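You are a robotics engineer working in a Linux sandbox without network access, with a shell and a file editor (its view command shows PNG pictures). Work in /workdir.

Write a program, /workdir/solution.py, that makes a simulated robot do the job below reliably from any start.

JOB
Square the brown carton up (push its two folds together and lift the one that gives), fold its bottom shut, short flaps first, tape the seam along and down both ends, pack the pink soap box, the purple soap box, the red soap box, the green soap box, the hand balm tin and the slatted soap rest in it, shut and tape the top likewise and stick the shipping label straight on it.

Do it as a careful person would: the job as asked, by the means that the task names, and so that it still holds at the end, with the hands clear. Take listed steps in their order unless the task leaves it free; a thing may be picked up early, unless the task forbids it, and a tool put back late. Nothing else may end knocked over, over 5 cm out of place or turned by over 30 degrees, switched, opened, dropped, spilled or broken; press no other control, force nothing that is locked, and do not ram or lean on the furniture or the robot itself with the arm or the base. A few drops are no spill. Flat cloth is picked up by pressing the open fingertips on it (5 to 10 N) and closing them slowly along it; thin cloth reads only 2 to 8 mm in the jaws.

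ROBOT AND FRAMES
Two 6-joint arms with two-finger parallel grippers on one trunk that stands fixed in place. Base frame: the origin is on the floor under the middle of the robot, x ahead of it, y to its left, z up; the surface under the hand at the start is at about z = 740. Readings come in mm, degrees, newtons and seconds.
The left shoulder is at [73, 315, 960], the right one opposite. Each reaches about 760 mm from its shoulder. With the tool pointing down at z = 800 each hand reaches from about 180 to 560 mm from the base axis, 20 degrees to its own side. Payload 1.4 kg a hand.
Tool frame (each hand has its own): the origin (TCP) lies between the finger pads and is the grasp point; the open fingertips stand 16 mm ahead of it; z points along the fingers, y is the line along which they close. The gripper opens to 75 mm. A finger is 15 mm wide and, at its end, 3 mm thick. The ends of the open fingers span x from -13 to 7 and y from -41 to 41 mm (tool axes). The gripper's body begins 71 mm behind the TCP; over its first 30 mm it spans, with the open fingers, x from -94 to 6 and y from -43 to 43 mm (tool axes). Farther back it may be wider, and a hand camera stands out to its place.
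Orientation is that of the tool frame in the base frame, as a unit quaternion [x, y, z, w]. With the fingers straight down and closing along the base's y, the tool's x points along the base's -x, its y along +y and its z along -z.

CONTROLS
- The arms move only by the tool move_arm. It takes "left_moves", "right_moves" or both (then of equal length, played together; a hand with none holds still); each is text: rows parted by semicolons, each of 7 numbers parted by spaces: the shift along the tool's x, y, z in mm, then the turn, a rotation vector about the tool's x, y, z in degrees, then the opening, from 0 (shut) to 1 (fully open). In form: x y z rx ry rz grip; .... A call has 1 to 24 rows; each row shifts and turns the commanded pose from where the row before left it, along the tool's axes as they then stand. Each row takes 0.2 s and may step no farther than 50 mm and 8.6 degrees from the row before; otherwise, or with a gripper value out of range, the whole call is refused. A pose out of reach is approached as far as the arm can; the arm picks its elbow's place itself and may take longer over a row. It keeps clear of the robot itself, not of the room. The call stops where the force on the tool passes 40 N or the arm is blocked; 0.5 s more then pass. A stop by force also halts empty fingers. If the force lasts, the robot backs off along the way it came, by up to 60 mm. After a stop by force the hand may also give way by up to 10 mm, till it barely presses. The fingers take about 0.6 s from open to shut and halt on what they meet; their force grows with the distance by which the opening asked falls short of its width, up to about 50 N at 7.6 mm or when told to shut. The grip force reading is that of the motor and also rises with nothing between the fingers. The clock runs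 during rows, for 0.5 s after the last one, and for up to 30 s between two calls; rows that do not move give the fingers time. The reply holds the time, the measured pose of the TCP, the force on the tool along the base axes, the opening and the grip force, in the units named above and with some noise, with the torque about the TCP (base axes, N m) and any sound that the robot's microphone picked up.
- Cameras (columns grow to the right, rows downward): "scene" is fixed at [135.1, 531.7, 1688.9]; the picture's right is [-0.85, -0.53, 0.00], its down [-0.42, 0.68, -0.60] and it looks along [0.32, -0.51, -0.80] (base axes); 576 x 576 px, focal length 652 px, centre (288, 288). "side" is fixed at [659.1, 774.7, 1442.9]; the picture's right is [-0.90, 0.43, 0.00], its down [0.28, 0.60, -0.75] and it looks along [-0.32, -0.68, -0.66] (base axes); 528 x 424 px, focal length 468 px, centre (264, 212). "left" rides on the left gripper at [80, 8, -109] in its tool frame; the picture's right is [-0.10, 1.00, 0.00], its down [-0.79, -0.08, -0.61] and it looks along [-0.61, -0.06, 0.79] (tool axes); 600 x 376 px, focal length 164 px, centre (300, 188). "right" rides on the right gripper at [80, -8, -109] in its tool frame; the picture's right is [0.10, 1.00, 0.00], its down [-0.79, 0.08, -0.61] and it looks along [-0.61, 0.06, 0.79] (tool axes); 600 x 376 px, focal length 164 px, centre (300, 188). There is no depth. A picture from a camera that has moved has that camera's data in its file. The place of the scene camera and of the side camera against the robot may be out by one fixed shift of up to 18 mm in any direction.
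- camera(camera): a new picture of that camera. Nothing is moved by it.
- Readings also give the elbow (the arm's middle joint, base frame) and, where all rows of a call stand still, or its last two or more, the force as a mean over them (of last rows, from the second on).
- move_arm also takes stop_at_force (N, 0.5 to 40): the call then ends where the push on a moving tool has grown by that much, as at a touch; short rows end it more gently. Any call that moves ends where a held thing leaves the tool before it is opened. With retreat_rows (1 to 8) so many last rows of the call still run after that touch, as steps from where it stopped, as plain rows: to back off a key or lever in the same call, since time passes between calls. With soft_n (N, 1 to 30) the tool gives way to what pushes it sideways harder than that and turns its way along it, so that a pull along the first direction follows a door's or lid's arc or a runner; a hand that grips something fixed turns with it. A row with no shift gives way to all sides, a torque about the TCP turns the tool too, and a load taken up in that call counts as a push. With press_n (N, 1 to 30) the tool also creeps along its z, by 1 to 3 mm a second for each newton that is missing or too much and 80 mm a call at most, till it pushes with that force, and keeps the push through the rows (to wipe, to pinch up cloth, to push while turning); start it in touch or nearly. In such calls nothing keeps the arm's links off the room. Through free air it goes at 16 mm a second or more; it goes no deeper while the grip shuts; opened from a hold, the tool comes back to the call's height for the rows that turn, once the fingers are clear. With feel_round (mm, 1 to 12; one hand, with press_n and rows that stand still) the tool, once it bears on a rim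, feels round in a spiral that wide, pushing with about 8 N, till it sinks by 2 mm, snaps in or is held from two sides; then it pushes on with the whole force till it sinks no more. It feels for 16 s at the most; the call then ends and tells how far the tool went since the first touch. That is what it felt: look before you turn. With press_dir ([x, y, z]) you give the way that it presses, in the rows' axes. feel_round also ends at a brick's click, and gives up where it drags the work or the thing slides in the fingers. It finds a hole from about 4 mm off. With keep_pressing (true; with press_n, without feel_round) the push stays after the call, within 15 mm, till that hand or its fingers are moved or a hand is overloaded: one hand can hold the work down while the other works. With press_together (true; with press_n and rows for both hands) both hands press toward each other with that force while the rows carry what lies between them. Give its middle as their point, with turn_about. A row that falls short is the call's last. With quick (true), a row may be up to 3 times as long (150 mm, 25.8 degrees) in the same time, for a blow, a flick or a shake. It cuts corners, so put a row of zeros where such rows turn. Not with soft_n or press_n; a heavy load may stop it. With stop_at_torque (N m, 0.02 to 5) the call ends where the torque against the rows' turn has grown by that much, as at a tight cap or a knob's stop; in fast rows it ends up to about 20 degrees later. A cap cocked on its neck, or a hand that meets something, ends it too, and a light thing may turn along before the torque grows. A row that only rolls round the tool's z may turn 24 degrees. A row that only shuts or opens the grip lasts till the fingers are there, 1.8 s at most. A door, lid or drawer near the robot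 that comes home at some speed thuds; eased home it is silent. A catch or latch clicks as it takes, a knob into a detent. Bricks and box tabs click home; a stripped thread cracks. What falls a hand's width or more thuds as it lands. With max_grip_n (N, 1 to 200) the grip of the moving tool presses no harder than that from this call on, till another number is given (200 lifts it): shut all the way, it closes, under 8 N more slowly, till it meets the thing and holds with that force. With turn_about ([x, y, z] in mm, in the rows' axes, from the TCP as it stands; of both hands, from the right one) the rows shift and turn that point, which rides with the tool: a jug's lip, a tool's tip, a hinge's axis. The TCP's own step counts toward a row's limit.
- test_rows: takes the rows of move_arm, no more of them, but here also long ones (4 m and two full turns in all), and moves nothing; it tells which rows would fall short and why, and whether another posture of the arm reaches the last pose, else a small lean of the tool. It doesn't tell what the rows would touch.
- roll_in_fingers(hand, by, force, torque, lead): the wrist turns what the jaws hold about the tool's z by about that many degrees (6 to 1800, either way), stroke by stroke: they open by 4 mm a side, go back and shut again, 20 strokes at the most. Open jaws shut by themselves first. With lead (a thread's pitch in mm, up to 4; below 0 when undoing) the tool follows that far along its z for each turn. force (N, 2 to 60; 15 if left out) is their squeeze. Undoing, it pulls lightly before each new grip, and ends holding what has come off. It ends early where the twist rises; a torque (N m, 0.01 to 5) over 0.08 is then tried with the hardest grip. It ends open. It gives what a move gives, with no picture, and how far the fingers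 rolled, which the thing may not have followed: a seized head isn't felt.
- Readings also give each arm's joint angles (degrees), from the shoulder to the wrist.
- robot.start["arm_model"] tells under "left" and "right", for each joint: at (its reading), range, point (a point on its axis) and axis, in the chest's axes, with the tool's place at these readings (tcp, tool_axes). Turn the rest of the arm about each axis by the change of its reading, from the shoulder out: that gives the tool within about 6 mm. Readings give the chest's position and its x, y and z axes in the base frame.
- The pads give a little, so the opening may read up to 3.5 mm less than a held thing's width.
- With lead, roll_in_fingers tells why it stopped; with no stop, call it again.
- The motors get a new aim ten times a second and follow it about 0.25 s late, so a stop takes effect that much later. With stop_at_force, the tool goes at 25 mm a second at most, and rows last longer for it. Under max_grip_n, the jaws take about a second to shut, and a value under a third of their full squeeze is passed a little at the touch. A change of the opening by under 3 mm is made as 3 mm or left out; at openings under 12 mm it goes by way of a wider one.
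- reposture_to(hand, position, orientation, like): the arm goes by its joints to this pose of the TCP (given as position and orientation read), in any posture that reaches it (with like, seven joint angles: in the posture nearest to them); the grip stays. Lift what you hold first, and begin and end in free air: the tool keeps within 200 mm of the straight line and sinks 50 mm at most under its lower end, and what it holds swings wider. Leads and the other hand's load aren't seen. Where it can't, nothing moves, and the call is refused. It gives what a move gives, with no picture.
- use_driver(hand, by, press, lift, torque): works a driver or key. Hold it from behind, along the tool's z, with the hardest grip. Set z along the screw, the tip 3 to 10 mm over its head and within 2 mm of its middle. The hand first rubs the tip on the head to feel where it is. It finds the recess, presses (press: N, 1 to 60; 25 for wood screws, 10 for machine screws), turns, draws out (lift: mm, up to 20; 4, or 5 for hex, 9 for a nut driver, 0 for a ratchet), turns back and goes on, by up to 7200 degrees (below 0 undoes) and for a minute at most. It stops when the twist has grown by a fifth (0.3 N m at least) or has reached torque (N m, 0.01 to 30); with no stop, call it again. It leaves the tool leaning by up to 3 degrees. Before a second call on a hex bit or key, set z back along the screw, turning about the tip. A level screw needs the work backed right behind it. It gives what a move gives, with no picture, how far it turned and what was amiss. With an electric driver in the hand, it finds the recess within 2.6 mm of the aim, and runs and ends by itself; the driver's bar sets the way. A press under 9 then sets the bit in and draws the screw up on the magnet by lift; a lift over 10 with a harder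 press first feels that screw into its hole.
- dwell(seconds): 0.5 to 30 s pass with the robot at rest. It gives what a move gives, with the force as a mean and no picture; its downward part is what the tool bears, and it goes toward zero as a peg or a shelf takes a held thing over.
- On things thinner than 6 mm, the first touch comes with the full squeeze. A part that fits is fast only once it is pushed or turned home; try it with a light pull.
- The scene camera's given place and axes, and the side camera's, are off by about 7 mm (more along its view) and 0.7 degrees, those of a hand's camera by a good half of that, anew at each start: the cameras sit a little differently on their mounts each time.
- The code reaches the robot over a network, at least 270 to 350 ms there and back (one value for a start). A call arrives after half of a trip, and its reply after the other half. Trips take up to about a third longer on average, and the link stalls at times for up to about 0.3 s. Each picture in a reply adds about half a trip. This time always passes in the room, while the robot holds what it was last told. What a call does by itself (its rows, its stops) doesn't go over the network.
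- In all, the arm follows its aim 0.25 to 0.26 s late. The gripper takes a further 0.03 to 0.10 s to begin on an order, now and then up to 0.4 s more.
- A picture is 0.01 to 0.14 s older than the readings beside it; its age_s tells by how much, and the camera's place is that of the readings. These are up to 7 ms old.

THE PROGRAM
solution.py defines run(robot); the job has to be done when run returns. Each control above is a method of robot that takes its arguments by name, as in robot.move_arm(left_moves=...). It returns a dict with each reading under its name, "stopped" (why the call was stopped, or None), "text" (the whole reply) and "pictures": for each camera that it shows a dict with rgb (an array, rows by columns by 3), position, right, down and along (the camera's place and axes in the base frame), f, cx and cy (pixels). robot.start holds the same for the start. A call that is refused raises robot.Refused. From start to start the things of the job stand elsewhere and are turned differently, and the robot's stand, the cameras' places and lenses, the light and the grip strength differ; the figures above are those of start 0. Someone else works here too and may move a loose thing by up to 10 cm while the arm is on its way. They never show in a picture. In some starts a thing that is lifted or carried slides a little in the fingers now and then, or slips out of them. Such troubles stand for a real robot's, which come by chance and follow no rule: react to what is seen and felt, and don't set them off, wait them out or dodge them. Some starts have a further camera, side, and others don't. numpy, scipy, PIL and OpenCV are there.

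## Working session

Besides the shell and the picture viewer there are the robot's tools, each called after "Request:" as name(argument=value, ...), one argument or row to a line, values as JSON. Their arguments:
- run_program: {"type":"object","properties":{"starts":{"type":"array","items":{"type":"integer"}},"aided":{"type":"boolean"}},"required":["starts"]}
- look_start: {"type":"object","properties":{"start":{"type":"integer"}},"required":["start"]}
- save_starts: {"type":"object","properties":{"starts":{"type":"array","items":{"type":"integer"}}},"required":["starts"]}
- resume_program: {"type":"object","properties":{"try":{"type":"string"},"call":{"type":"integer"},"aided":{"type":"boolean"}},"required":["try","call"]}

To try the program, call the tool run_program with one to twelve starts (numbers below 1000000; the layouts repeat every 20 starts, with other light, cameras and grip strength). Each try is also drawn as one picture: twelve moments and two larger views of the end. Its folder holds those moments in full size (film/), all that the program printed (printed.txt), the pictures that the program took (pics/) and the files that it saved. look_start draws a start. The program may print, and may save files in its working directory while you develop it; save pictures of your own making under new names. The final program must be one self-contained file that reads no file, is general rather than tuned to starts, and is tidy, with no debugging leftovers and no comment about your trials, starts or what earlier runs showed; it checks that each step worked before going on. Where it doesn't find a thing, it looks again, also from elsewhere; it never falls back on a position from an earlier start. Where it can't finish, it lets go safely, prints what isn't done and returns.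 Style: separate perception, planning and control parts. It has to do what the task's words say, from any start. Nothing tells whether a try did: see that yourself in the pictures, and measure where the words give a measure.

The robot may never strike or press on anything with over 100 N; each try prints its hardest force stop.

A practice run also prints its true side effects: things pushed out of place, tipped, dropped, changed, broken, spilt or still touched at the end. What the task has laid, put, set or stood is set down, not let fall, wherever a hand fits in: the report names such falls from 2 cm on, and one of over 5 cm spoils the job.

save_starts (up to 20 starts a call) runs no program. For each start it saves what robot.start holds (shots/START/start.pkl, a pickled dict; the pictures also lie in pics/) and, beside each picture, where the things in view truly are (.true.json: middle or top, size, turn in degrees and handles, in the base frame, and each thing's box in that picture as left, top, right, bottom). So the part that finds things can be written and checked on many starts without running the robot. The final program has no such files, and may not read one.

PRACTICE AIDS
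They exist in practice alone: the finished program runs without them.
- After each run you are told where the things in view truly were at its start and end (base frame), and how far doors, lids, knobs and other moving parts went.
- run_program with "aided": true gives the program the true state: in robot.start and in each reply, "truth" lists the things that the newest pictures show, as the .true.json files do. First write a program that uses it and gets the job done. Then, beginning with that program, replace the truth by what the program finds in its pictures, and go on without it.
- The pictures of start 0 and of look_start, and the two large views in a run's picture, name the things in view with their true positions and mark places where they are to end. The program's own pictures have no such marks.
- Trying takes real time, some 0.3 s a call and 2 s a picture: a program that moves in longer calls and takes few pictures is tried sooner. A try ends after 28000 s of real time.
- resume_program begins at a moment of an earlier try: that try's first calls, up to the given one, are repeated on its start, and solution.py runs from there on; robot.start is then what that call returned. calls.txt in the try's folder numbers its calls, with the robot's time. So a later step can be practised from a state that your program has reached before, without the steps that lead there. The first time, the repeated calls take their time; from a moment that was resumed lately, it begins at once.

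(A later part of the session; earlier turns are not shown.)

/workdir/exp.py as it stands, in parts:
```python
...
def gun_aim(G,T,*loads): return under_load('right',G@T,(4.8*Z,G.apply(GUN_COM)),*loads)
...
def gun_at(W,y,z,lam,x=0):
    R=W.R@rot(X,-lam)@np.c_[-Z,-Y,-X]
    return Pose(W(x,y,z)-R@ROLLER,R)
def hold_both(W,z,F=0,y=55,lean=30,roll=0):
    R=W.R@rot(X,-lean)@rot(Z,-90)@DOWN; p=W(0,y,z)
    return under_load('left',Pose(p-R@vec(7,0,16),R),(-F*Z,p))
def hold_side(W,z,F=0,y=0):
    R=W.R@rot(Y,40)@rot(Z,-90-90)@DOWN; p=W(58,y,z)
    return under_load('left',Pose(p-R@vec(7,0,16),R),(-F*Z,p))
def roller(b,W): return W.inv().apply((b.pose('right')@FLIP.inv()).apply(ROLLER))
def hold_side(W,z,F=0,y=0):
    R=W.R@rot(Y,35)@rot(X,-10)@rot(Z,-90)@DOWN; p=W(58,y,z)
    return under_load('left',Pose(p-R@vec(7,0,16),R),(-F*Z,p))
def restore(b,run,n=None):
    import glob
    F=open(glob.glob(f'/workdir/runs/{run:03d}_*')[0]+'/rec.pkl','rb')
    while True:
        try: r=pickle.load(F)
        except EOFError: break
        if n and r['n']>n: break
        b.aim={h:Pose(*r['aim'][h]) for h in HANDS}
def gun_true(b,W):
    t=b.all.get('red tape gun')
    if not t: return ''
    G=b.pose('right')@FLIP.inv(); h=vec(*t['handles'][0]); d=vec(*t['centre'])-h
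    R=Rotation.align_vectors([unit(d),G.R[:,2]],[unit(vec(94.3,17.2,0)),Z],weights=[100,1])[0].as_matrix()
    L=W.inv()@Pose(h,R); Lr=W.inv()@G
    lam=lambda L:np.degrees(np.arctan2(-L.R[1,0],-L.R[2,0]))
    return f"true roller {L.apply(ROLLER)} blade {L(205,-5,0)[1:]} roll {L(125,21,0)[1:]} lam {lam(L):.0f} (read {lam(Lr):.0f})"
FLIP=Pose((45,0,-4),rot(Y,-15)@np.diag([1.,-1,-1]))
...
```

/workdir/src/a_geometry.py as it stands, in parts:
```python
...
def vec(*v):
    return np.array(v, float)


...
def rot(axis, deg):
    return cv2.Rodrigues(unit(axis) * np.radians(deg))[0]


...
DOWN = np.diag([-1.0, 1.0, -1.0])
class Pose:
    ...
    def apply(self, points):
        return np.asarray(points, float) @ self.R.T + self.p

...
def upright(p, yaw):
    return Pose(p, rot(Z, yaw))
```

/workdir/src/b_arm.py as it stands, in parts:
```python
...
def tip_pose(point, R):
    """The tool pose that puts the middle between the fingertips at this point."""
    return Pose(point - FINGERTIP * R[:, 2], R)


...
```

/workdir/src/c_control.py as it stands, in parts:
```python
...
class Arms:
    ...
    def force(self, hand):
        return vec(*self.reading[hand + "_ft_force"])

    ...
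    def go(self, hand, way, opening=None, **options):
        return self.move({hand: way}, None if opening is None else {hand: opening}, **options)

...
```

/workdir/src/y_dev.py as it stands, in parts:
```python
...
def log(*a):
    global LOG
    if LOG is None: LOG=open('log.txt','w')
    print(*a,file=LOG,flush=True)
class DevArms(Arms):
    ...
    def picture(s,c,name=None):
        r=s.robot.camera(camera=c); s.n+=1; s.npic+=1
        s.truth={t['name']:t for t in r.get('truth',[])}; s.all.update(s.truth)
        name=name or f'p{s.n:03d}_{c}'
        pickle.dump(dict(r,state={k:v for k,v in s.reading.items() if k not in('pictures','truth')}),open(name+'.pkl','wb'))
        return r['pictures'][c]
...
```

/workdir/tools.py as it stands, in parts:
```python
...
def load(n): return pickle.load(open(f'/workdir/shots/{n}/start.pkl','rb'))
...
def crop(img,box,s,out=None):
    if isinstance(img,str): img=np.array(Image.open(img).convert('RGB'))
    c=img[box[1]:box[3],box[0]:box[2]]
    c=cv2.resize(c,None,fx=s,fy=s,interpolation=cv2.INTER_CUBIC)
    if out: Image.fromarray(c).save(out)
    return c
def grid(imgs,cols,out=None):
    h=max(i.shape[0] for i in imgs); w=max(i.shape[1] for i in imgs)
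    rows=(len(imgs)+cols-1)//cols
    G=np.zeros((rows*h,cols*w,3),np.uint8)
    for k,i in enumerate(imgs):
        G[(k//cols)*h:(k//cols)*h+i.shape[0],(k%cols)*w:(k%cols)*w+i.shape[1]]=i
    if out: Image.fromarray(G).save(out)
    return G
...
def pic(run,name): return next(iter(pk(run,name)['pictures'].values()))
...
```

View /workdir/tmp/a.png

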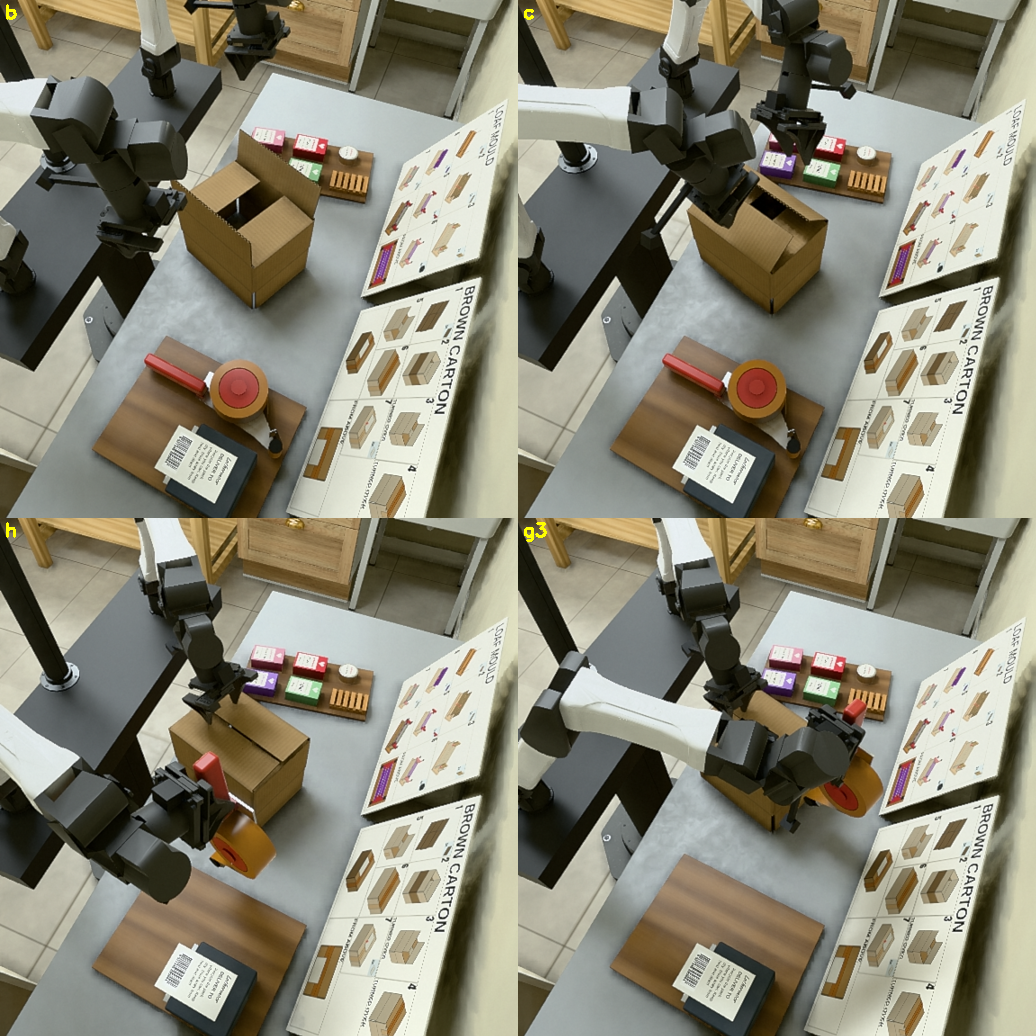

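```bash
cd /workdir; sed -n '/^def run/,$p' runs/038_start3/solution.py; ./lg 38 | cut -c1-200 | head -60; sed -n '/^def run/,$p' runs/040_start3/solution.py; ./lg 40 | cut -c1-200 | head -40
```

```text
def run(robot):
    b=DevArms(robot); b.verbose=False
    W=upright((347.3,7.4,740),79); top=185
    b.aim['left']=hold_both(W,top,18); b.opening['left']=68; b.aim['right']=gun_aim(gun_at(W,-155,top-55,0),FLIP); b.opening['right']=0
    def GA(y,z,lam,fy=0,fz=0):
        G=gun_at(W,y,z+7,lam); return gun_aim(G,FLIP,(W.R@vec(0,fy,fz),G.apply(ROLLER)))
    def st(n):
        log(n,'roller',roller(b,W),'F',W.R.T@b.force('right'),'w',b.width('right'),b.reading['stopped']); b.carton(n); b.picture('left',n+'l')
    b.go('left',hold_both(W,top,24),35); b.grip('left',35)
    W=W.shifted(Y*5)
    b.go('right',GA(-127.5,top-50,0),step=8)
    b.go('right',GA(-127.5,top-50,0,4),step=8); st('t1')
    b.go('right',[GA(-127.5,top-5,0,3,3),GA(-127.5,top+10,0,1,3),GA(-124,top+26,0,0,3)],step=8); st('t2')
    b.go('right',[GA(-100,top+24,0,3,1),GA(-85,top+14,0,3,-2),GA(-75,top+14,0,3,-8)],step=8); st('t3')
    b.go('right',GA(-30,top+14,3,3.5,-8),step=10); st('t4')
    b.go('right',GA(-30,top+14,3,0,-8),step=10)
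    b.go('left',[hold_both(W,top),hold_both(W,top+30)],step=15); st('t5')
    b.go('left',[hold_side(W,top+30,y=30)],0); b.go('left',[hold_side(W,top,y=30),hold_side(W,top,20,y=30)],step=10); st('t6')
    b.go('right',GA(100,top+14,25,3.5,-8),step=12); st('t7')
    b.go('right',[GA(113,top+14,30,3.5,-5),GA(128,top+10,35,1,-3),GA(130,top-10,38,-3,-3)],step=8); st('t8')
    b.go('right',GA(127.5,top-80,38,-4,-3),step=10); st('t9')
    b.go('right',GA(127.5,top-80,20,-4,-1),turn=4); st('ta')
    b.go('right',GA(135,top-85,5,-4,-3),turn=4); st('tb')
    b.go('right',GA(170,top-85,5,0,0),turn=4,step=10); st('tc')
/workdir/runs/038_start3
t1 roller [ 1. -124.6 144. ] F [-0.2 -1.6 -6.3] w 21.8 None
 [5] carton t1 p=[348.3 12.4 871.3] yaw=79.0 th=90 roll=-0 res=1 BBF=90 FBF=90 LBF=90 LW=89 RBF=90
t2 roller [ 7.5 -125.8 226.9] F [ 1.5 -4.5 -1. ] w 21.8 None
 [8] carton t2 p=[348.3 11.8 871.3] yaw=79.1 th=90 roll=-0 res=1 BBF=90 FBF=90 LBF=90 LW=89 RBF=90
 TEXT[10] ['heard: rip']
t3 roller [ -4.1 -38. 206.1] F [ 1.3 -4.2 6.1] w 21.8 None
 [11] carton t3 p=[348.3 11.4 871.3] yaw=79.0 th=90 roll=-0 res=1 BBF=90 FBF=90 LBF=91 LW=89 RBF=91
 TEXT[13] ['heard: rip']
t4 roller [ -1.3 15.1 206.8] F [-0. -1.9 6.5] w 21.8 None
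 [14] carton t4 p=[348.3 11.4 871.3] yaw=79.0 th=90 roll=-0 res=1 BBF=90 FBF=90 LBF=91 LW=89 RBF=91
 TEXT[16] ['heard: rip']
t5 roller [ 1.5 -9.5 207.3] F [0.9 0.9 6.7] w 21.8 None
 [18] carton t5 p=[348.3 11.4 871.3] yaw=79.0 th=90 roll=-0 res=1 BBF=90 FBF=90 LBF=91 LW=89 RBF=91
t6 roller [ 2.3 -15.3 207.4] F [-0.7 0.2 4.6] w 21.8 None
 [22] carton t6 p=[348. 10.9 871.3] yaw=79.3 th=90 roll=-0 res=1 BBF=90 FBF=90 LBF=91 LW=89 RBF=91
 TEXT[24] ['heard: rip, rip, rip']
t7 roller [ 16.1 112.1 211.3] F [ 0.6 -2.2 7.5] w 21.8 None
 [25] carton t7 p=[347.7 10.4 871.3] yaw=79.0 th=90 roll=-0 res=1 BBF=90 FBF=90 LBF=91 LW=89 RBF=91
t8 roller [ -2.8 142.9 170. ] F [ 2.6 2.8 -1.3] w 21.8 None
 [28] carton t8 p=[347.7 9.8 871.3] yaw=79.1 th=90 roll=-0 res=1 BBF=90 FBF=90 LBF=91 LW=89 RBF=91
 TEXT[30] ['heard: rip, snap']
t9 roller [ 13.5 141. 114.1] F [ 0.2 10.1 2.5] w 21.8 None
 [31] carton t9 p=[359.4 8.8 871.3] yaw=82.7 th=90 roll=-0 res=1 BBF=90 FBF=90 LBF=90 LW=89 RBF=91
ta roller [ 34.3 144.5 135.6] F [-3.5 12.1 4.2] w 21.8 None
 [34] carton ta p=[369.5 8.3 871.3] yaw=84.7 th=90 roll=-0 res=1 BBF=90 FBF=90 LBF=90 LW=89 RBF=91
tb roller [ 46.6 154.1 147. ] F [-1.8 11.7 12.4] w 22.0 None
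 [37] carton tb p=[369.5 8.4 871.3] yaw=84.6 th=90 roll=-0 res=1 BBF=90 FBF=90 LBF=90 LW=89 RBF=91
tc roller [ 36.4 179.2 135.6] F [1.6 3.1 2.8] w 21.8 None
 [40] carton tc p=[369.5 8.7 871.3] yaw=84.5 th=90 roll=-0 res=1 BBF=90 FBF=90 LBF=90 LW=89 RBF=91
def run(robot):
    b=DevArms(robot); b.verbose=False; restore(b,38,22); b.opening={'left':0,'right':0}
    W=upright((348,11,740),79.2); top=185
    def GA(y,z,lam,fy=0,fz=0):
        G=gun_at(W,y,z+7,lam); return gun_aim(G,FLIP,(W.R@vec(0,fy,fz),G.apply(ROLLER)))
    def st(n):
        b.picture('scene',n); log(n,'read',roller(b,W),'F',W.R.T@b.force('right'),gun_true(b,W),b.all.get('brown carton',{}).get('centre'))
    b.go('right',GA(60,top+14,35,1.5,-7),step=12); st('t6')
    b.go('right',GA(95,top+14,55,1.5,-7),step=12); st('t7')
    b.go('right',[GA(113,top+14,58,1.5,-3),GA(130,top+8,60,1,-1),GA(130,top-10,60,-1,-1.5)],step=8); st('t8')
    for z in (25,50,85): b.go('right',GA(127.5,top-z,60,-4,-1.5),step=10); st(f'z{z}')
    for lam in (52,45,38,30,22):
        b.go('right',GA(127.5,top-85,lam,-3,-1),turn=4); st(f'l{lam}')
    b.go('right',GA(165,top-85,25,0,0),turn=4,step=10); st('tc')
    G=gun_at(W,170,top-55,20)
    b.go('right',[gun_aim(G,FLIP),gun_aim(gun_at(W,150,top-40,10,x=-200),FLIP)])
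    b.go('left',[hold_side(W,top,y=30),hold_side(W,top+40,y=30)])
    b.go('left',tip_pose(W(20,110,top+50),W.R@rot(X,-25)@rot(Z,-90)@DOWN),75); b.picture('left','n1')
/workdir/runs/040_start3
 TEXT[1] ['heard: rip, rip']
t6 read [ 8.9 62.1 209.7] F [ 1.2 -1. 4.2] true roller [ 0.5 44.6 199.2] blade [ 39.5 237.1] roll [ 67.4 316.4] lam 37 (read 35) [331.0, -70.0, 871.0]
 TEXT[3] ['heard: rip']
t7 read [ 3.4 98.5 201.5] F [-0.3 -0.5 4.3] true roller [ -1.2 76.7 198.5] blade [ 85. 235.8] roll [138.6 300.7] lam 58 (read 53) [331.0, -70.0, 871.0]
 TEXT[5] ["right hand out of reach, approached as far as the arm can: row 1 (row 1: the arm would meet the robot's body; short by 7.0 mm and 2.0 degrees)"]
t8 read [ 3.1 98.7 201.4] F [ 0.2 -1. 3.3] true roller [ -1.4 76.7 198.5] blade [ 85. 235.8] roll [138.6 300.7] lam 58 (read 53) [331.0, -70.0, 871.0]
 TEXT[7] ["right hand out of reach, approached as far as the arm can: row 1 (row 1: the arm would meet the robot's body; short by 9.0 mm and 2.0 degrees)"]
z25 read [ 3.1 98.7 201.4] F [0.2 0.4 2.4] true roller [ -1.4 76.7 198.5] blade [ 85. 235.8] roll [138.6 300.7] lam 58 (read 53) [331.0, -70.0, 871.0]
 TEXT[9] ["right hand out of reach, approached as far as the arm can: row 1 (row 1: the arm would meet the robot's body; short by 8.0 mm and 1.0 degrees)", 'heard: rip']
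z50 read [ 3.2 99. 201.1] F [ 0. -1.1 2.7] true roller [ -1.6 77.3 197.9] blade [ 85.5 235.2] roll [138.8 300.2] lam 57 (read 53) [331.0, -70.0, 871.0]
 TEXT[11] ["right hand out of reach, approached as far as the arm can: row 1 (row 1: the arm would meet the robot's body; short by 10.0 mm and 1.0 degrees)"]
z85 read [ 3.4 99.2 201. ] F [-0.2 -1. 3.2] true roller [ -1.7 77.3 197.9] blade [ 85.5 235.2] roll [138.8 300.2] lam 57 (read 53) [331.0, -70.0, 871.0]
 TEXT[13] ["right hand out of reach, approached as far as the arm can: row 1 (row 1: the arm would meet the robot's body; short by 27.0 mm and 1.0 degrees)"]
l52 read [ 3.7 99.4 201. ] F [-0.3 -0.2 3.3] true roller [ -1.7 77.3 197.9] blade [ 85.5 235.2] roll [138.8 300.2] lam 57 (read 53) [331.0, -70.0, 871.0]
 TEXT[15] ["right hand out of reach, approached as far as the arm can: row 1 (row 1: the arm would meet the robot's body; short by 32.0 mm and 2.0 degrees)", 'heard: rip']
l45 read [ 4.7 97.8 200.8] F [-0.4 -0.3 4.1] true roller [ 0.2 75.4 199.3] blade [ 84.1 236.5] roll [138.3 300.8] lam 58 (read 53) [331.0, -70.0, 871.0]
 TEXT[17] ['heard: rip']
l38 read [ 19.5 67.3 187.3] F [-0.9 3.2 17.3] true roller [ 12.5 39.4 198.2] blade [ 48.8 235. ] roll [104.3 298.1] lam 59 (read 52) [331.0, -70.0, 871.0]
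l30 read [ 33. 56. 192.] F [-1.8 0.6 14.7] true roller [ 23.3 25.9 200.3] blade [ 31.1 237.7] roll [ 79.1 306.2] lam 53 (read 46) [331.0, -70.0, 871.0]
l22 read [ 57.9 50.8 198. ] F [-4.5 2. 15.4] true roller [ 44.2 19.7 201.7] blade [ 19.2 239. ] roll [ 56.4 313. ] lam 45 (read 38) [332.0, -69.0, 871.0]
tc read [ 74.3 124.9 199.7] F [-0.3 -1.4 13.9] true roller [ 61.8 89.9 202.3] blade [ 87.3 239.1] roll [120.3 314. ] lam 42 (read 35) [331.0, -70.0, 871.0]
 TEXT[25] ['heard: snap']
```

```bash
cd /workdir
cat > exp0.py <<'E'
def run(robot):
    b=DevArms(robot); b.verbose=False; restore(b,41); b.opening={'left':35,'right':0}
    W=upright((418.5,-31,740),70); top=185
    def GA(y,z,lam,fy=0,fz=0):
        G=gun_at(W,y,z+7,lam); return gun_aim(G,FLIP,(W.R@vec(0,fy,fz),G.apply(ROLLER)))
    def st(n,*more):
        b.picture('scene',n); log(f'[{b.n}]',n,'read',roller(b,W),'F',W.R.T@b.force('right'),gun_true(b,W),b.all.get('brown carton',{}).get('centre'))
        for c in more: b.picture(c,n+c[0])
    st('t0','left','right','side')
    b.go('right',GA(-127.5,top-55,0),step=8); st('t1')
    b.go('right',GA(-127.5,top-55,0,6.5),step=8); st('t2','right')
    b.go('right',[GA(-127.5,top-15,0,5,2),GA(-127.5,top-3,0,2.5,2)],step=8); st('t3')
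    b.go('right',[GA(-126,top+8,0,1.2,2),GA(-120,top+18,0,1,2)],step=8); st('t4')
    b.go('right',[GA(-112,top+16,0,1,0),GA(-105,top+14,0,1.5,-5)],step=8); st('t5','left','right')
    b.go('right',GA(-25,top+14,10,1.5,-8),step=10); st('t6','left','right')
    b.go('left',[hold_both(W,top),hold_both(W,top+30)],step=15)
    b.go('left',[hold_side(W,top+30,y=30)],0); b.go('left',[hold_side(W,top,y=30),hold_side(W,top,22,y=30)],step=10); st('t7')
    b.go('right',GA(100,top+14,42,1.5,-8),step=12); st('t8','right')
    b.go('right',[GA(113,top+14,46,1.5,-5),GA(124,top+9,48,1,-3)],step=8); st('t9')
    b.go('right',[GA(129,top,48,0,-2),GA(128,top-10,48,-2,-2)],step=8); st('ta')
    b.go('right',GA(127.5,top-35,48,-4,-2),step=10); st('tb')
    b.go('right',GA(127.5,top-62,48,-4,-2),step=10); st('tc','right','side')
E
cat lib1.py exp0.py > exp.py; ./mk; python3 dry.py 41 | tail -3
```

```text
min arm gap (-1, 283.6) min joint margin (26, 276.0) time 292.6
```

```bash
cd /workdir; sed -i 's/GA(-25,top+14,10,1.5,-8)/GA(-30,top+14,3,1.5,-8)/' exp0.py; cat lib1.py exp0.py > exp.py; ./mk; python3 dry.py 41 | tail -1
```

```text
min arm gap (24, 283.2) min joint margin (26, 276.0) time 292.6
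```

Request:
resume_program(
  try="041_start3",
  call=156,
  aided=true,
)

```text
start 3: the program ran to its end; ended at 318 s after 38 calls; force stops 0; side effects: pk gun is still touched; pk carton back bottom is still touched; picture: runs/042_start3/film.png
truly, at the start (base frame, mm): pink soap box middle [342.0, 325.0, 766.0], turned -79.0 degrees; brown carton inside top [344.0, 58.0, 823.0], turned -88.0 degrees; purple soap box middle [355.0, 236.0, 766.0], turned -81.0 degrees; red soap box middle [454.0, 340.0, 766.0], turned -83.0 degrees; green soap box middle [467.0, 251.0, 766.0], turned -85.0 degrees; hand balm tin middle [553.0, 356.0, 763.0], turned -82.0 degrees; slatted soap rest middle [581.0, 267.0, 760.0], turned 8.0 degrees; shipping label middle [521.0, -464.0, 826.0], turned -95.0 degrees; brown carton back bottom flap middle [302.0, -103.0, 751.0], turned to 0.0 degrees (shut 90.0, open 0.0); brown carton back wall middle [394.0, -100.0, 751.0], turned to 178.0 degrees (shut 90.0, open 0.0); brown carton front bottom flap middle [297.0, 57.0, 742.0], turned to 0.0 degrees (shut 90.0, open 0.0); brown carton left bottom flap middle [300.0, 87.0, 748.0], turned to 0.0 degrees (shut 90.0, open 0.0); brown carton right wall middle [395.0, -130.0, 745.0], turned to 2.0 degrees (shut 90.0, open 0.0); order board middle [460.0, 296.0, 745.0], turned -82.0 degrees; brown carton left wall middle [388.0, 90.0, 748.0], turned to 2.0 degrees (shut 90.0, open 0.0); brown carton back top flap middle [485.0, -97.0, 751.0], turned to 0.0 degrees (shut 90.0, open 0.0)
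truly, at the end (base frame, mm): brown carton middle [389.0, -109.0, 871.0], turned -19.0 degrees; pink soap box middle [342.0, 325.0, 766.0], turned -79.0 degrees; brown carton inside top [416.0, -32.0, 916.0], turned -19.0 degrees; purple soap box middle [355.0, 236.0, 766.0], turned -81.0 degrees; red soap box middle [454.0, 340.0, 766.0], turned -83.0 degrees; green soap box middle [467.0, 251.0, 766.0], turned -85.0 degrees; hand balm tin middle [553.0, 356.0, 763.0], turned -82.0 degrees; slatted soap rest middle [581.0, 267.0, 760.0], turned 8.0 degrees; shipping label middle [521.0, -464.0, 826.0], turned -95.0 degrees; brown carton back bottom flap middle [434.0, 6.0, 922.0], turned to 90.3 degrees (shut 90.0, open 0.0); brown carton back wall middle [447.0, 44.0, 871.0], turned to 91.8 degrees (shut 90.0, open 0.0); red tape gun middle [258.0, 29.0, 1041.0], turned -21.0 degrees; brown carton left bottom flap middle [351.0, -10.0, 918.0], turned to 90.2 degrees (shut 90.0, open 0.0); brown carton front bottom flap middle [403.0, -71.0, 922.0], turned to 90.3 degrees (shut 90.0, open 0.0); brown carton right bottom flap middle [486.0, -55.0, 918.0], turned to 90.2 degrees (shut 90.0, open 0.0); brown carton left wall middle [313.0, 4.0, 871.0], turned to 88.2 degrees (shut 90.0, open 0.0)
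truly, parts that move: brown carton back bottom flap turns from 90 (shut) to 0 (open) degrees: 0 at the start, -7.7 to 90.3 on the way, 90.3 at the end; brown carton back wall turns from 90 (shut) to 0 (open) degrees: 178 at the start, 90.8 to 178 on the way, 91.8 at the end; brown carton front bottom flap turns from 90 (shut) to 0 (open) degrees: 0 at the start, -2.4 to 90.6 on the way, 90.3 at the end; brown carton left bottom flap turns from 90 (shut) to 0 (open) degrees: 0 at the start, 0 to 98.2 on the way, 90.2 at the end; brown carton right wall turns from 90 (shut) to 0 (open) degrees: 2 at the start, 2 to 89.2 on the way, 88.2 at the end; brown carton left wall turns from 90 (shut) to 0 (open) degrees: 2 at the start, 2 to 89.2 on the way, 88.2 at the end; brown carton back top flap turns from 90 (shut) to 0 (open) degrees: 0 at the start, 0 to 0 on the way, 0 at the end; brown carton right bottom flap turns from 90 (shut) to 0 (open) degrees: 96.5 at the start, 85.7 to 96.5 on the way, 90.2 at the end
```

```bash
cd /workdir; ./lg; ./sh t0l t0r t5l t5r t6l t6r t8r tcr c=2 s=0.9
```

```text
/workdir/runs/042_start3
[1] t0 read [ -2.3 -158.2 132.9] F [-1.1 2.5 -4.8] true roller [ -0.7 -157.1 125.7] blade [-184.6 152.1] roll [-212.2 231.6] lam -1 (read 1) [390.0, -107.0, 871.0]
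[6] t1 read [ -3.1 -127.7 137.4] F [ 1.2 -2.7 -4. ] true roller [ -2.8 -126.3 129.5] blade [-154.4 155.4] roll [-183.5 234.3] lam -2 (read 0) [390.0, -107.0, 871.0]
[8] t2 read [ -1.3 -120.6 138.6] F [-2.8 -1.1 -6.2] true roller [ -1.8 -127.3 131.1] blade [-155.1 157.3] roll [-183.5 236.4] lam -2 (read -1) [390.0, -107.0, 871.0]
 TEXT[10] ['heard: rip']
[11] t3 read [ 0.6 -121.5 195.7] F [-1.3 1.6 -5.7] true roller [ 1.6 -126.5 187.8] blade [-154.2 214.2] roll [-182. 293.5] lam -1 (read -1) [390.0, -107.0, 871.0]
[13] t4 read [ 0.3 -110. 215.3] F [ 0.5 -0.4 -5.5] true roller [ 1.5 -112.3 206.8] blade [-140.6 232.5] roll [-170.4 311.1] lam -3 (read -1) [390.0, -107.0, 871.0]
 TEXT[14] ['heard: rip']
[15] t5 read [ -2.3 -89.8 205.4] F [ 1.6 -2.7 1.3] true roller [ -2.4 -92.5 199. ] blade [-121.4 224. ] roll [-153.2 301.8] lam -4 (read -3) [390.0, -107.0, 871.0]
 TEXT[18] ['heard: rip, rip']
[19] t6 read [ -0.2 -21.9 205.7] F [ 0.8 -4.1 5.9] true roller [ -1.2 -26.9 198.6] blade [-53.5 226. ] roll [-78.3 306.3] lam 1 (read 1) [390.0, -107.0, 871.0]
[25] t7 read [ -0.3 -20.9 205.5] F [-0.3 -1. 5.6] true roller [ 0.1 -23.4 199. ] blade [-50.4 226. ] roll [-76.4 306. ] lam -0 (read 1) [390.0, -108.0, 871.0]
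 TEXT[26] ['heard: rip, rip, rip, rip']
[27] t8 read [ 4.4 105.1 205.9] F [-0.7 -0.5 3.8] true roller [ 1.7 87.9 198.7] blade [ 87.1 236.9] roll [123.9 312.5] lam 44 (read 41) [389.0, -109.0, 871.0]
 TEXT[29] ['heard: rip']
[30] t9 read [ 3.7 124.4 205. ] F [-1.1 -0.7 0. ] true roller [ 2.9 106.7 198.6] blade [111.1 236.6] roll [157.6 306.7] lam 52 (read 48) [389.0, -109.0, 871.0]
[32] ta read [ 2.8 112.7 203.3] F [1.8 0.3 1. ] true roller [ 4.2 97. 197.8] blade [103.9 235.4] roll [155. 302.2] lam 55 (read 52) [389.0, -109.0, 871.0]
 TEXT[33] ['heard: rip']
[34] tb read [ 0.9 94.7 200.1] F [0.2 1.5 5.8] true roller [ 3.3 79.2 197.6] blade [ 89.2 234.4] roll [145.6 296.8] lam 60 (read 56) [389.0, -109.0, 871.0]
 TEXT[35] ['heard: rip']
[36] tc read [ 4.4 84.6 195.3] F [0.4 0.5 9.8] true roller [ 4.4 67.1 196.8] blade [ 79.9 232.8] roll [140.8 290.8] lam 64 (read 60) [389.0, -109.0, 871.0]
```

View /workdir/tmp/a.png

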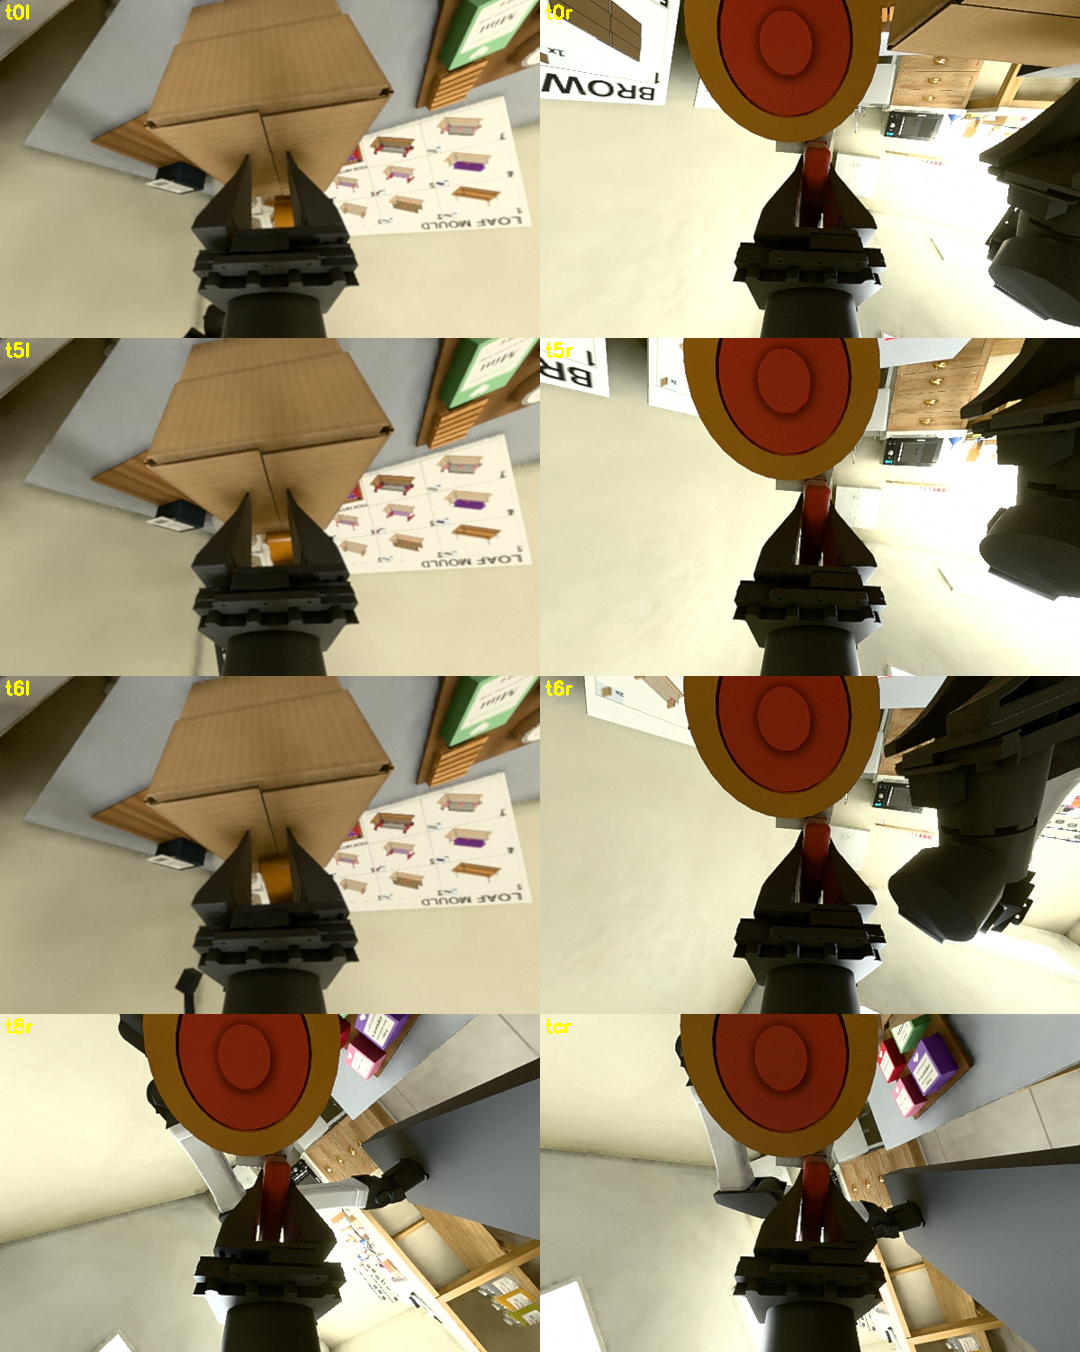

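```bash
cd /workdir; cat > exp0.py <<'E'
def run(robot):
    b=DevArms(robot); b.verbose=False; restore(b,42,28); b.opening={'left':0,'right':0}
    W=upright((417,-32.5,740),70.3); top=185
    def GA(y,z,lam,fy=0,fz=0):
        G=gun_at(W,y,z+7,lam); return gun_aim(G,FLIP,(W.R@vec(0,fy,fz),G.apply(ROLLER)))
    def st(n,*more):
        b.picture('scene',n); log(f'[{b.n}]',n,'read',roller(b,W),'F',W.R.T@b.force('right'),gun_true(b,W),b.all.get('brown carton',{}).get('centre'))
        for c in more: b.picture(c,n+c[0])
    b.go('right',[GA(125,top+14,42,1.5,-5)],step=8); st('t9')
    b.go('right',[GA(145,top+10,42,1,-3)],step=8); st('ta')
    b.go('right',[GA(150,top-10,44,0,-2)],step=8); st('tb')
    b.go('right',GA(140,top-20,45,-4,-2),step=8); st('tc')
    b.go('right',GA(140,top-45,46,-5,-2),step=8); st('td')
    b.go('right',GA(140,top-70,46,-5,-2),step=8); st('te','side')
E
cat lib1.py exp0.py > exp.py; ./mk; python3 dry.py 42 28| tail -1
```

```text
min arm gap (110, 308.5) min joint margin (26, 311.3) time 311.3
```

Request:
resume_program(
  try="042_start3",
  call=184,
  aided=true,
)

```text
start 3: the program ran to its end; ended at 321 s after 13 calls; force stops 0; side effects: pk gun is still touched; pk carton back bottom is still touched; picture: runs/043_start3/film.png
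truly, at the start (base frame, mm): pink soap box middle [342.0, 325.0, 766.0], turned -79.0 degrees; brown carton inside top [344.0, 58.0, 823.0], turned -88.0 degrees; purple soap box middle [355.0, 236.0, 766.0], turned -81.0 degrees; red soap box middle [454.0, 340.0, 766.0], turned -83.0 degrees; green soap box middle [467.0, 251.0, 766.0], turned -85.0 degrees; hand balm tin middle [553.0, 356.0, 763.0], turned -82.0 degrees; slatted soap rest middle [581.0, 267.0, 760.0], turned 8.0 degrees; shipping label middle [521.0, -464.0, 826.0], turned -95.0 degrees; brown carton back bottom flap middle [302.0, -103.0, 751.0], turned to 0.0 degrees (shut 90.0, open 0.0); brown carton back wall middle [394.0, -100.0, 751.0], turned to 178.0 degrees (shut 90.0, open 0.0); brown carton front bottom flap middle [297.0, 57.0, 742.0], turned to 0.0 degrees (shut 90.0, open 0.0); brown carton left bottom flap middle [300.0, 87.0, 748.0], turned to 0.0 degrees (shut 90.0, open 0.0); brown carton right wall middle [395.0, -130.0, 745.0], turned to 2.0 degrees (shut 90.0, open 0.0); order board middle [460.0, 296.0, 745.0], turned -82.0 degrees; brown carton left wall middle [388.0, 90.0, 748.0], turned to 2.0 degrees (shut 90.0, open 0.0); brown carton back top flap middle [485.0, -97.0, 751.0], turned to 0.0 degrees (shut 90.0, open 0.0)
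truly, at the end (base frame, mm): brown carton middle [389.0, -109.0, 871.0], turned -19.0 degrees; pink soap box middle [342.0, 325.0, 766.0], turned -79.0 degrees; brown carton inside top [416.0, -32.0, 916.0], turned -19.0 degrees; purple soap box middle [355.0, 236.0, 766.0], turned -81.0 degrees; red soap box middle [454.0, 340.0, 766.0], turned -83.0 degrees; green soap box middle [467.0, 251.0, 766.0], turned -85.0 degrees; hand balm tin middle [553.0, 356.0, 763.0], turned -82.0 degrees; slatted soap rest middle [581.0, 267.0, 760.0], turned 8.0 degrees; shipping label middle [521.0, -464.0, 826.0], turned -95.0 degrees; brown carton back bottom flap middle [434.0, 5.0, 922.0], turned to 90.3 degrees (shut 90.0, open 0.0); brown carton back wall middle [447.0, 44.0, 871.0], turned to 91.8 degrees (shut 90.0, open 0.0); red tape gun middle [230.0, 32.0, 977.0], turned -22.0 degrees; brown carton left bottom flap middle [351.0, -11.0, 918.0], turned to 90.2 degrees (shut 90.0, open 0.0); brown carton front bottom flap middle [403.0, -71.0, 922.0], turned to 90.3 degrees (shut 90.0, open 0.0); brown carton right bottom flap middle [486.0, -55.0, 918.0], turned to 90.1 degrees (shut 90.0, open 0.0); brown carton left wall middle [313.0, 4.0, 871.0], turned to 88.2 degrees (shut 90.0, open 0.0)
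truly, parts that move: brown carton back bottom flap turns from 90 (shut) to 0 (open) degrees: 0 at the start, 0 to 90.3 on the way, 90.3 at the end; brown carton back wall turns from 90 (shut) to 0 (open) degrees: 178 at the start, 91.8 to 178 on the way, 91.8 at the end; brown carton front bottom flap turns from 90 (shut) to 0 (open) degrees: 0 at the start, 0 to 90.3 on the way, 90.3 at the end; brown carton left bottom flap turns from 90 (shut) to 0 (open) degrees: 0 at the start, 0 to 90.2 on the way, 90.2 at the end; brown carton right wall turns from 90 (shut) to 0 (open) degrees: 2 at the start, 2 to 2 on the way, 2 at the end; brown carton left wall turns from 90 (shut) to 0 (open) degrees: 2 at the start, 2 to 88.2 on the way, 88.2 at the end; brown carton back top flap turns from 90 (shut) to 0 (open) degrees: 0 at the start, 0 to 0.7 on the way, 0.7 at the end; brown carton right bottom flap turns from 90 (shut) to 0 (open) degrees: 90.1 at the start, 90.1 to 90.2 on the way, 90.1 at the end
```

```bash
cd /workdir; ./lg; ./sh te tes c=2 s=1
```

```text
/workdir/runs/043_start3
 TEXT[1] ['heard: rip']
[2] t9 read [ -3.3 141.9 190.1] F [ 0.4 -0.1 -3.1] true roller [-10.9 126.9 176.9] blade [124.5 215. ] roll [157.8 292.1] lam 41 (read 38) [389.0, -109.0, 871.0]
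[4] ta read [ -4.2 159.2 186.5] F [-1.6 -1.3 -5.7] true roller [ -7.3 141. 177.4] blade [139.6 215.5] roll [174.9 291.7] lam 43 (read 39) [389.0, -109.0, 871.0]
[6] tb read [ -4.4 155.3 174. ] F [ 0.1 0. -1.9] true roller [ -6.8 136.6 166.1] blade [137.5 204.2] roll [177.6 278.1] lam 46 (read 43) [389.0, -109.0, 871.0]
 TEXT[7] ['heard: rip']
[8] tc read [ -6.2 140.5 168.1] F [ 1.1 3.5 -2.2] true roller [ -7.6 125.1 160.1] blade [127.3 198.2] roll [169.9 270.8] lam 48 (read 45) [389.0, -109.0, 871.0]
 TEXT[9] ['heard: rip']
[10] td read [ -5.4 140.7 142.5] F [-0.8 5. -2.5] true roller [ -5.4 126.3 134.6] blade [128.7 172.7] roll [171.5 245.1] lam 49 (read 46) [389.0, -109.0, 871.0]
[12] te read [ -4.5 141.3 116.5] F [-0.1 5.2 -1.6] true roller [ -5.2 126.3 108.6] blade [128.7 146.7] roll [171.5 219.1] lam 49 (read 45) [389.0, -109.0, 871.0]
```

View /workdir/tmp/a.png

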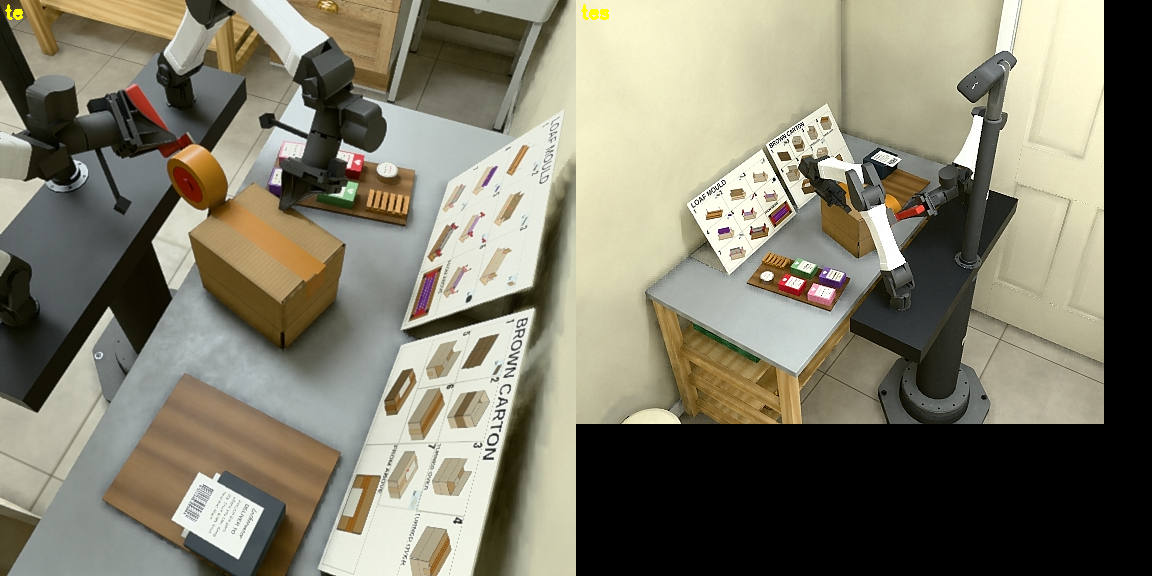

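```bash
cd /workdir
cat > exp0.py <<'E'
def run(robot):
    b=DevArms(robot); b.verbose=False; restore(b,43); b.opening={'left':0,'right':0}
    W=upright((417,-32.5,740),70.3); top=185
    def GA(y,z,lam,fy=0,fz=0,x=0):
        G=gun_at(W,y,z+7,lam,x); return gun_aim(G,FLIP,(W.R@vec(0,fy,fz),G.apply(ROLLER)))
    def st(n,*more):
        b.picture('scene',n); log(f'[{b.n}]',n,'read',roller(b,W),'F',W.R.T@b.force('right'),gun_true(b,W),b.all.get('brown carton',{}).get('centre'))
        for c in more: b.picture(c,n+c[0])
    for i,(y,z,lam) in enumerate(((140,70,44),(152,70,42),(162,70,36),(172,70,28),(182,70,20),(192,70,12),(205,70,4))):
        b.go('right',GA(y,top-z,lam),step=8,turn=4); st(f'c{i}')
        if 'snap' in b.reading['text']: break
    b.go('right',GA(200,top-60,10,x=-200)); 
    b.go('left',[hold_side(W,top,y=30),hold_side(W,top+40,y=30)])
    b.go('left',tip_pose(W(20,110,top+50),W.R@rot(X,-25)@rot(Z,-90)@DOWN),75); b.picture('left','n1'); b.picture('side','n2')
E
cat lib1.py exp0.py > exp.py; ./mk; python3 dry.py 43| tail -1
```

```text
min arm gap (98, 323.4) min joint margin (16, 324.6) time 326.2
```

Request:
resume_program(
  try="043_start3",
  call=197,
  aided=true,
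)

```text
start 3: the program ran to its end; ended at 341 s after 19 calls; force stops 0; side effects: pk gun is still touched; picture: runs/044_start3/film.png
truly, at the start (base frame, mm): pink soap box middle [342.0, 325.0, 766.0], turned -79.0 degrees; brown carton inside top [344.0, 58.0, 823.0], turned -88.0 degrees; purple soap box middle [355.0, 236.0, 766.0], turned -81.0 degrees; red soap box middle [454.0, 340.0, 766.0], turned -83.0 degrees; green soap box middle [467.0, 251.0, 766.0], turned -85.0 degrees; hand balm tin middle [553.0, 356.0, 763.0], turned -82.0 degrees; slatted soap rest middle [581.0, 267.0, 760.0], turned 8.0 degrees; shipping label middle [521.0, -464.0, 826.0], turned -95.0 degrees; brown carton back bottom flap middle [302.0, -103.0, 751.0], turned to 0.0 degrees (shut 90.0, open 0.0); brown carton back wall middle [394.0, -100.0, 751.0], turned to 178.0 degrees (shut 90.0, open 0.0); brown carton front bottom flap middle [297.0, 57.0, 742.0], turned to 0.0 degrees (shut 90.0, open 0.0); brown carton left bottom flap middle [300.0, 87.0, 748.0], turned to 0.0 degrees (shut 90.0, open 0.0); brown carton right wall middle [395.0, -130.0, 745.0], turned to 2.0 degrees (shut 90.0, open 0.0); order board middle [460.0, 296.0, 745.0], turned -82.0 degrees; brown carton left wall middle [388.0, 90.0, 748.0], turned to 2.0 degrees (shut 90.0, open 0.0); brown carton back top flap middle [485.0, -97.0, 751.0], turned to 0.0 degrees (shut 90.0, open 0.0)
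truly, at the end (base frame, mm): brown carton middle [389.0, -111.0, 871.0], turned -19.0 degrees; pink soap box middle [342.0, 325.0, 766.0], turned -79.0 degrees; brown carton inside top [415.0, -34.0, 916.0], turned -19.0 degrees; purple soap box middle [355.0, 236.0, 766.0], turned -81.0 degrees; red soap box middle [454.0, 340.0, 766.0], turned -83.0 degrees; green soap box middle [467.0, 251.0, 766.0], turned -85.0 degrees; hand balm tin middle [553.0, 356.0, 763.0], turned -82.0 degrees; slatted soap rest middle [581.0, 267.0, 760.0], turned 8.0 degrees; shipping label middle [521.0, -464.0, 826.0], turned -95.0 degrees; red tape gun middle [194.0, -164.0, 1013.0], turned -19.0 degrees; brown carton left bottom flap middle [350.0, -12.0, 918.0], turned to 90.0 degrees (shut 90.0, open 0.0); brown carton left wall middle [312.0, 2.0, 871.0], turned to 88.2 degrees (shut 90.0, open 0.0); brown carton back bottom flap middle [433.0, 4.0, 922.0], turned to 90.3 degrees (shut 90.0, open 0.0); brown carton front bottom flap middle [402.0, -72.0, 922.0], turned to 90.2 degrees (shut 90.0, open 0.0); brown carton back wall middle [446.0, 42.0, 871.0], turned to 91.8 degrees (shut 90.0, open 0.0); brown carton right bottom flap middle [485.0, -56.0, 918.0], turned to 90.0 degrees (shut 90.0, open 0.0)
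truly, parts that move: brown carton back bottom flap turns from 90 (shut) to 0 (open) degrees: 0 at the start, 0 to 90.3 on the way, 90.3 at the end; brown carton back wall turns from 90 (shut) to 0 (open) degrees: 178 at the start, 91.8 to 178 on the way, 91.8 at the end; brown carton front bottom flap turns from 90 (shut) to 0 (open) degrees: 0 at the start, 0 to 90.3 on the way, 90.2 at the end; brown carton left bottom flap turns from 90 (shut) to 0 (open) degrees: 0 at the start, 0 to 90.2 on the way, 90 at the end; brown carton right wall turns from 90 (shut) to 0 (open) degrees: 2 at the start, 2 to 2 on the way, 2 at the end; brown carton left wall turns from 90 (shut) to 0 (open) degrees: 2 at the start, 2 to 88.2 on the way, 88.2 at the end; brown carton back top flap turns from 90 (shut) to 0 (open) degrees: 0 at the start, 0 to 0 on the way, 0 at the end; brown carton right bottom flap turns from 90 (shut) to 0 (open) degrees: 90.2 at the start, 90 to 90.2 on the way, 90 at the end
```

```bash
cd /workdir; ./lg; ./sh n1 n2 c=2 s=1
```

```text
/workdir/runs/044_start3
[2] c0 read [ 1. 143. 123.] F [-0.1 0.4 -5.2] true roller [ -1.5 126.4 113.5] blade [127.5 151.7] roll [167.8 225.5] lam 47 (read 44) [389.0, -109.0, 871.0]
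[4] c1 read [ 0.7 152.6 122.6] F [ 0.8 0.3 -6.6] true roller [ -1.2 133.8 112.9] blade [133.9 151.1] roll [172.4 225.9] lam 45 (read 42) [389.0, -109.0, 871.0]
[6] c2 read [ 0. 162.2 123.8] F [-1.9 -0.8 -6.6] true roller [ -4. 143.9 114.1] blade [140.3 152.1] roll [171.4 230.2] lam 40 (read 36) [389.0, -109.0, 871.0]
[8] c3 read [ 1.1 172.6 124.4] F [-1.4 0. -6. ] true roller [ -4.3 157.1 111. ] blade [147.6 148. ] roll [165.9 230.1] lam 31 (read 28) [389.0, -109.0, 871.0]
[10] c4 read [ 1.4 182.5 123.9] F [-1.4 -0.3 -3.4] true roller [ -5.8 167.5 109.2] blade [152.7 144.4] roll [158.8 228.2] lam 22 (read 20) [389.0, -109.0, 871.0]
[12] c5 read [ 1.5 192.1 124.8] F [-1.6 -0.2 -6.7] true roller [ -6.8 179.1 109.1] blade [159.3 141.7] roll [152.9 225.6] lam 14 (read 12) [389.0, -109.0, 871.0]
[14] c6 read [ 6.1 205.5 128.8] F [-1.8 2.1 -4.6] true roller [ -2. 195.8 113.1] blade [171.3 142.4] roll [152.4 224.3] lam 5 (read 4) [389.0, -110.0, 871.0]
 TEXT[15] ['heard: snap']
```

View /workdir/tmp/a.png

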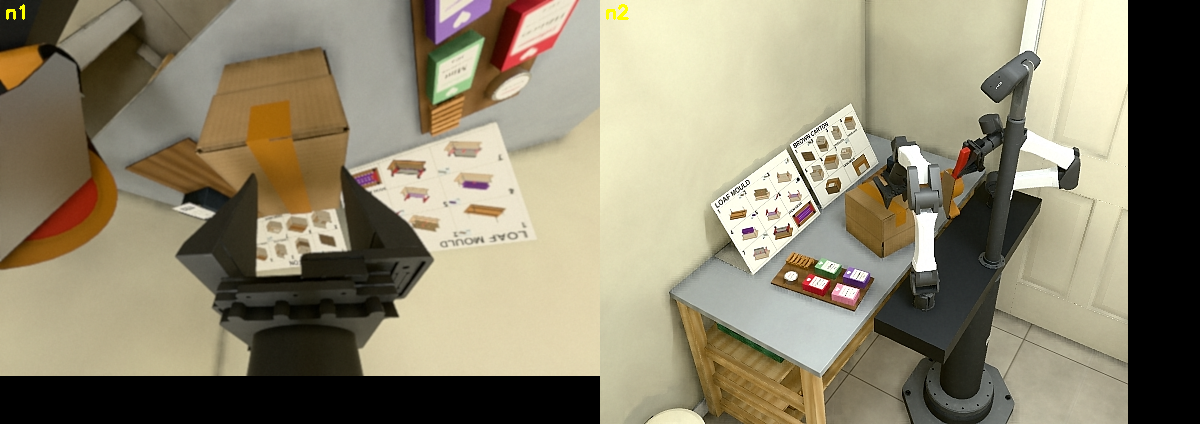

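```bash
cd /workdir; ./sh c0 c3 c5 c6 c=4 s=1.3 box=100,100,320,300; ls runs/044_start3/film | head -20
```

```text
00_307s.png
01_323s.png
02_323s.png
03_325s.png
04_326s.png
05_328s.png
06_328s.png
07_330s.png
08_333s.png
09_334s.png
10_334s.png
11_341s.png
```

View /workdir/tmp/a.png

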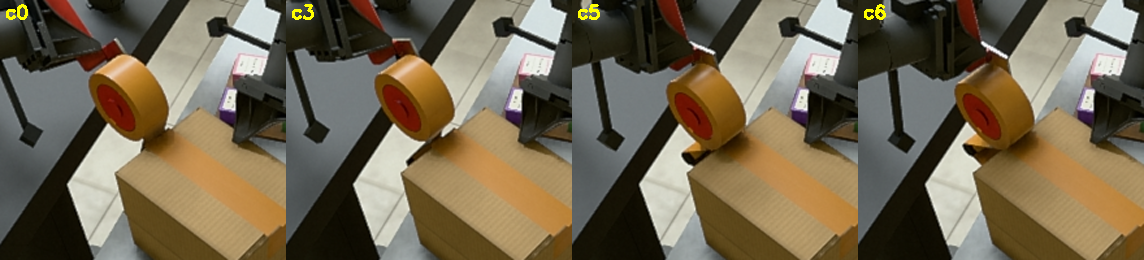

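```bash
cd /workdir; python3 -c "
from tools import *
a=crop(pic(44,'c6')['rgb'],(260,225,360,325),5); b=crop(pic(44,'n1')['rgb'],(220,80,340,220),3.6)
im=load(3)['pictures']['scene']['rgb']; c=crop(im,(390,300,576,576),2)
grid([a,b,c],3,'tmp/a.png')"
```

```text
(no output)
```

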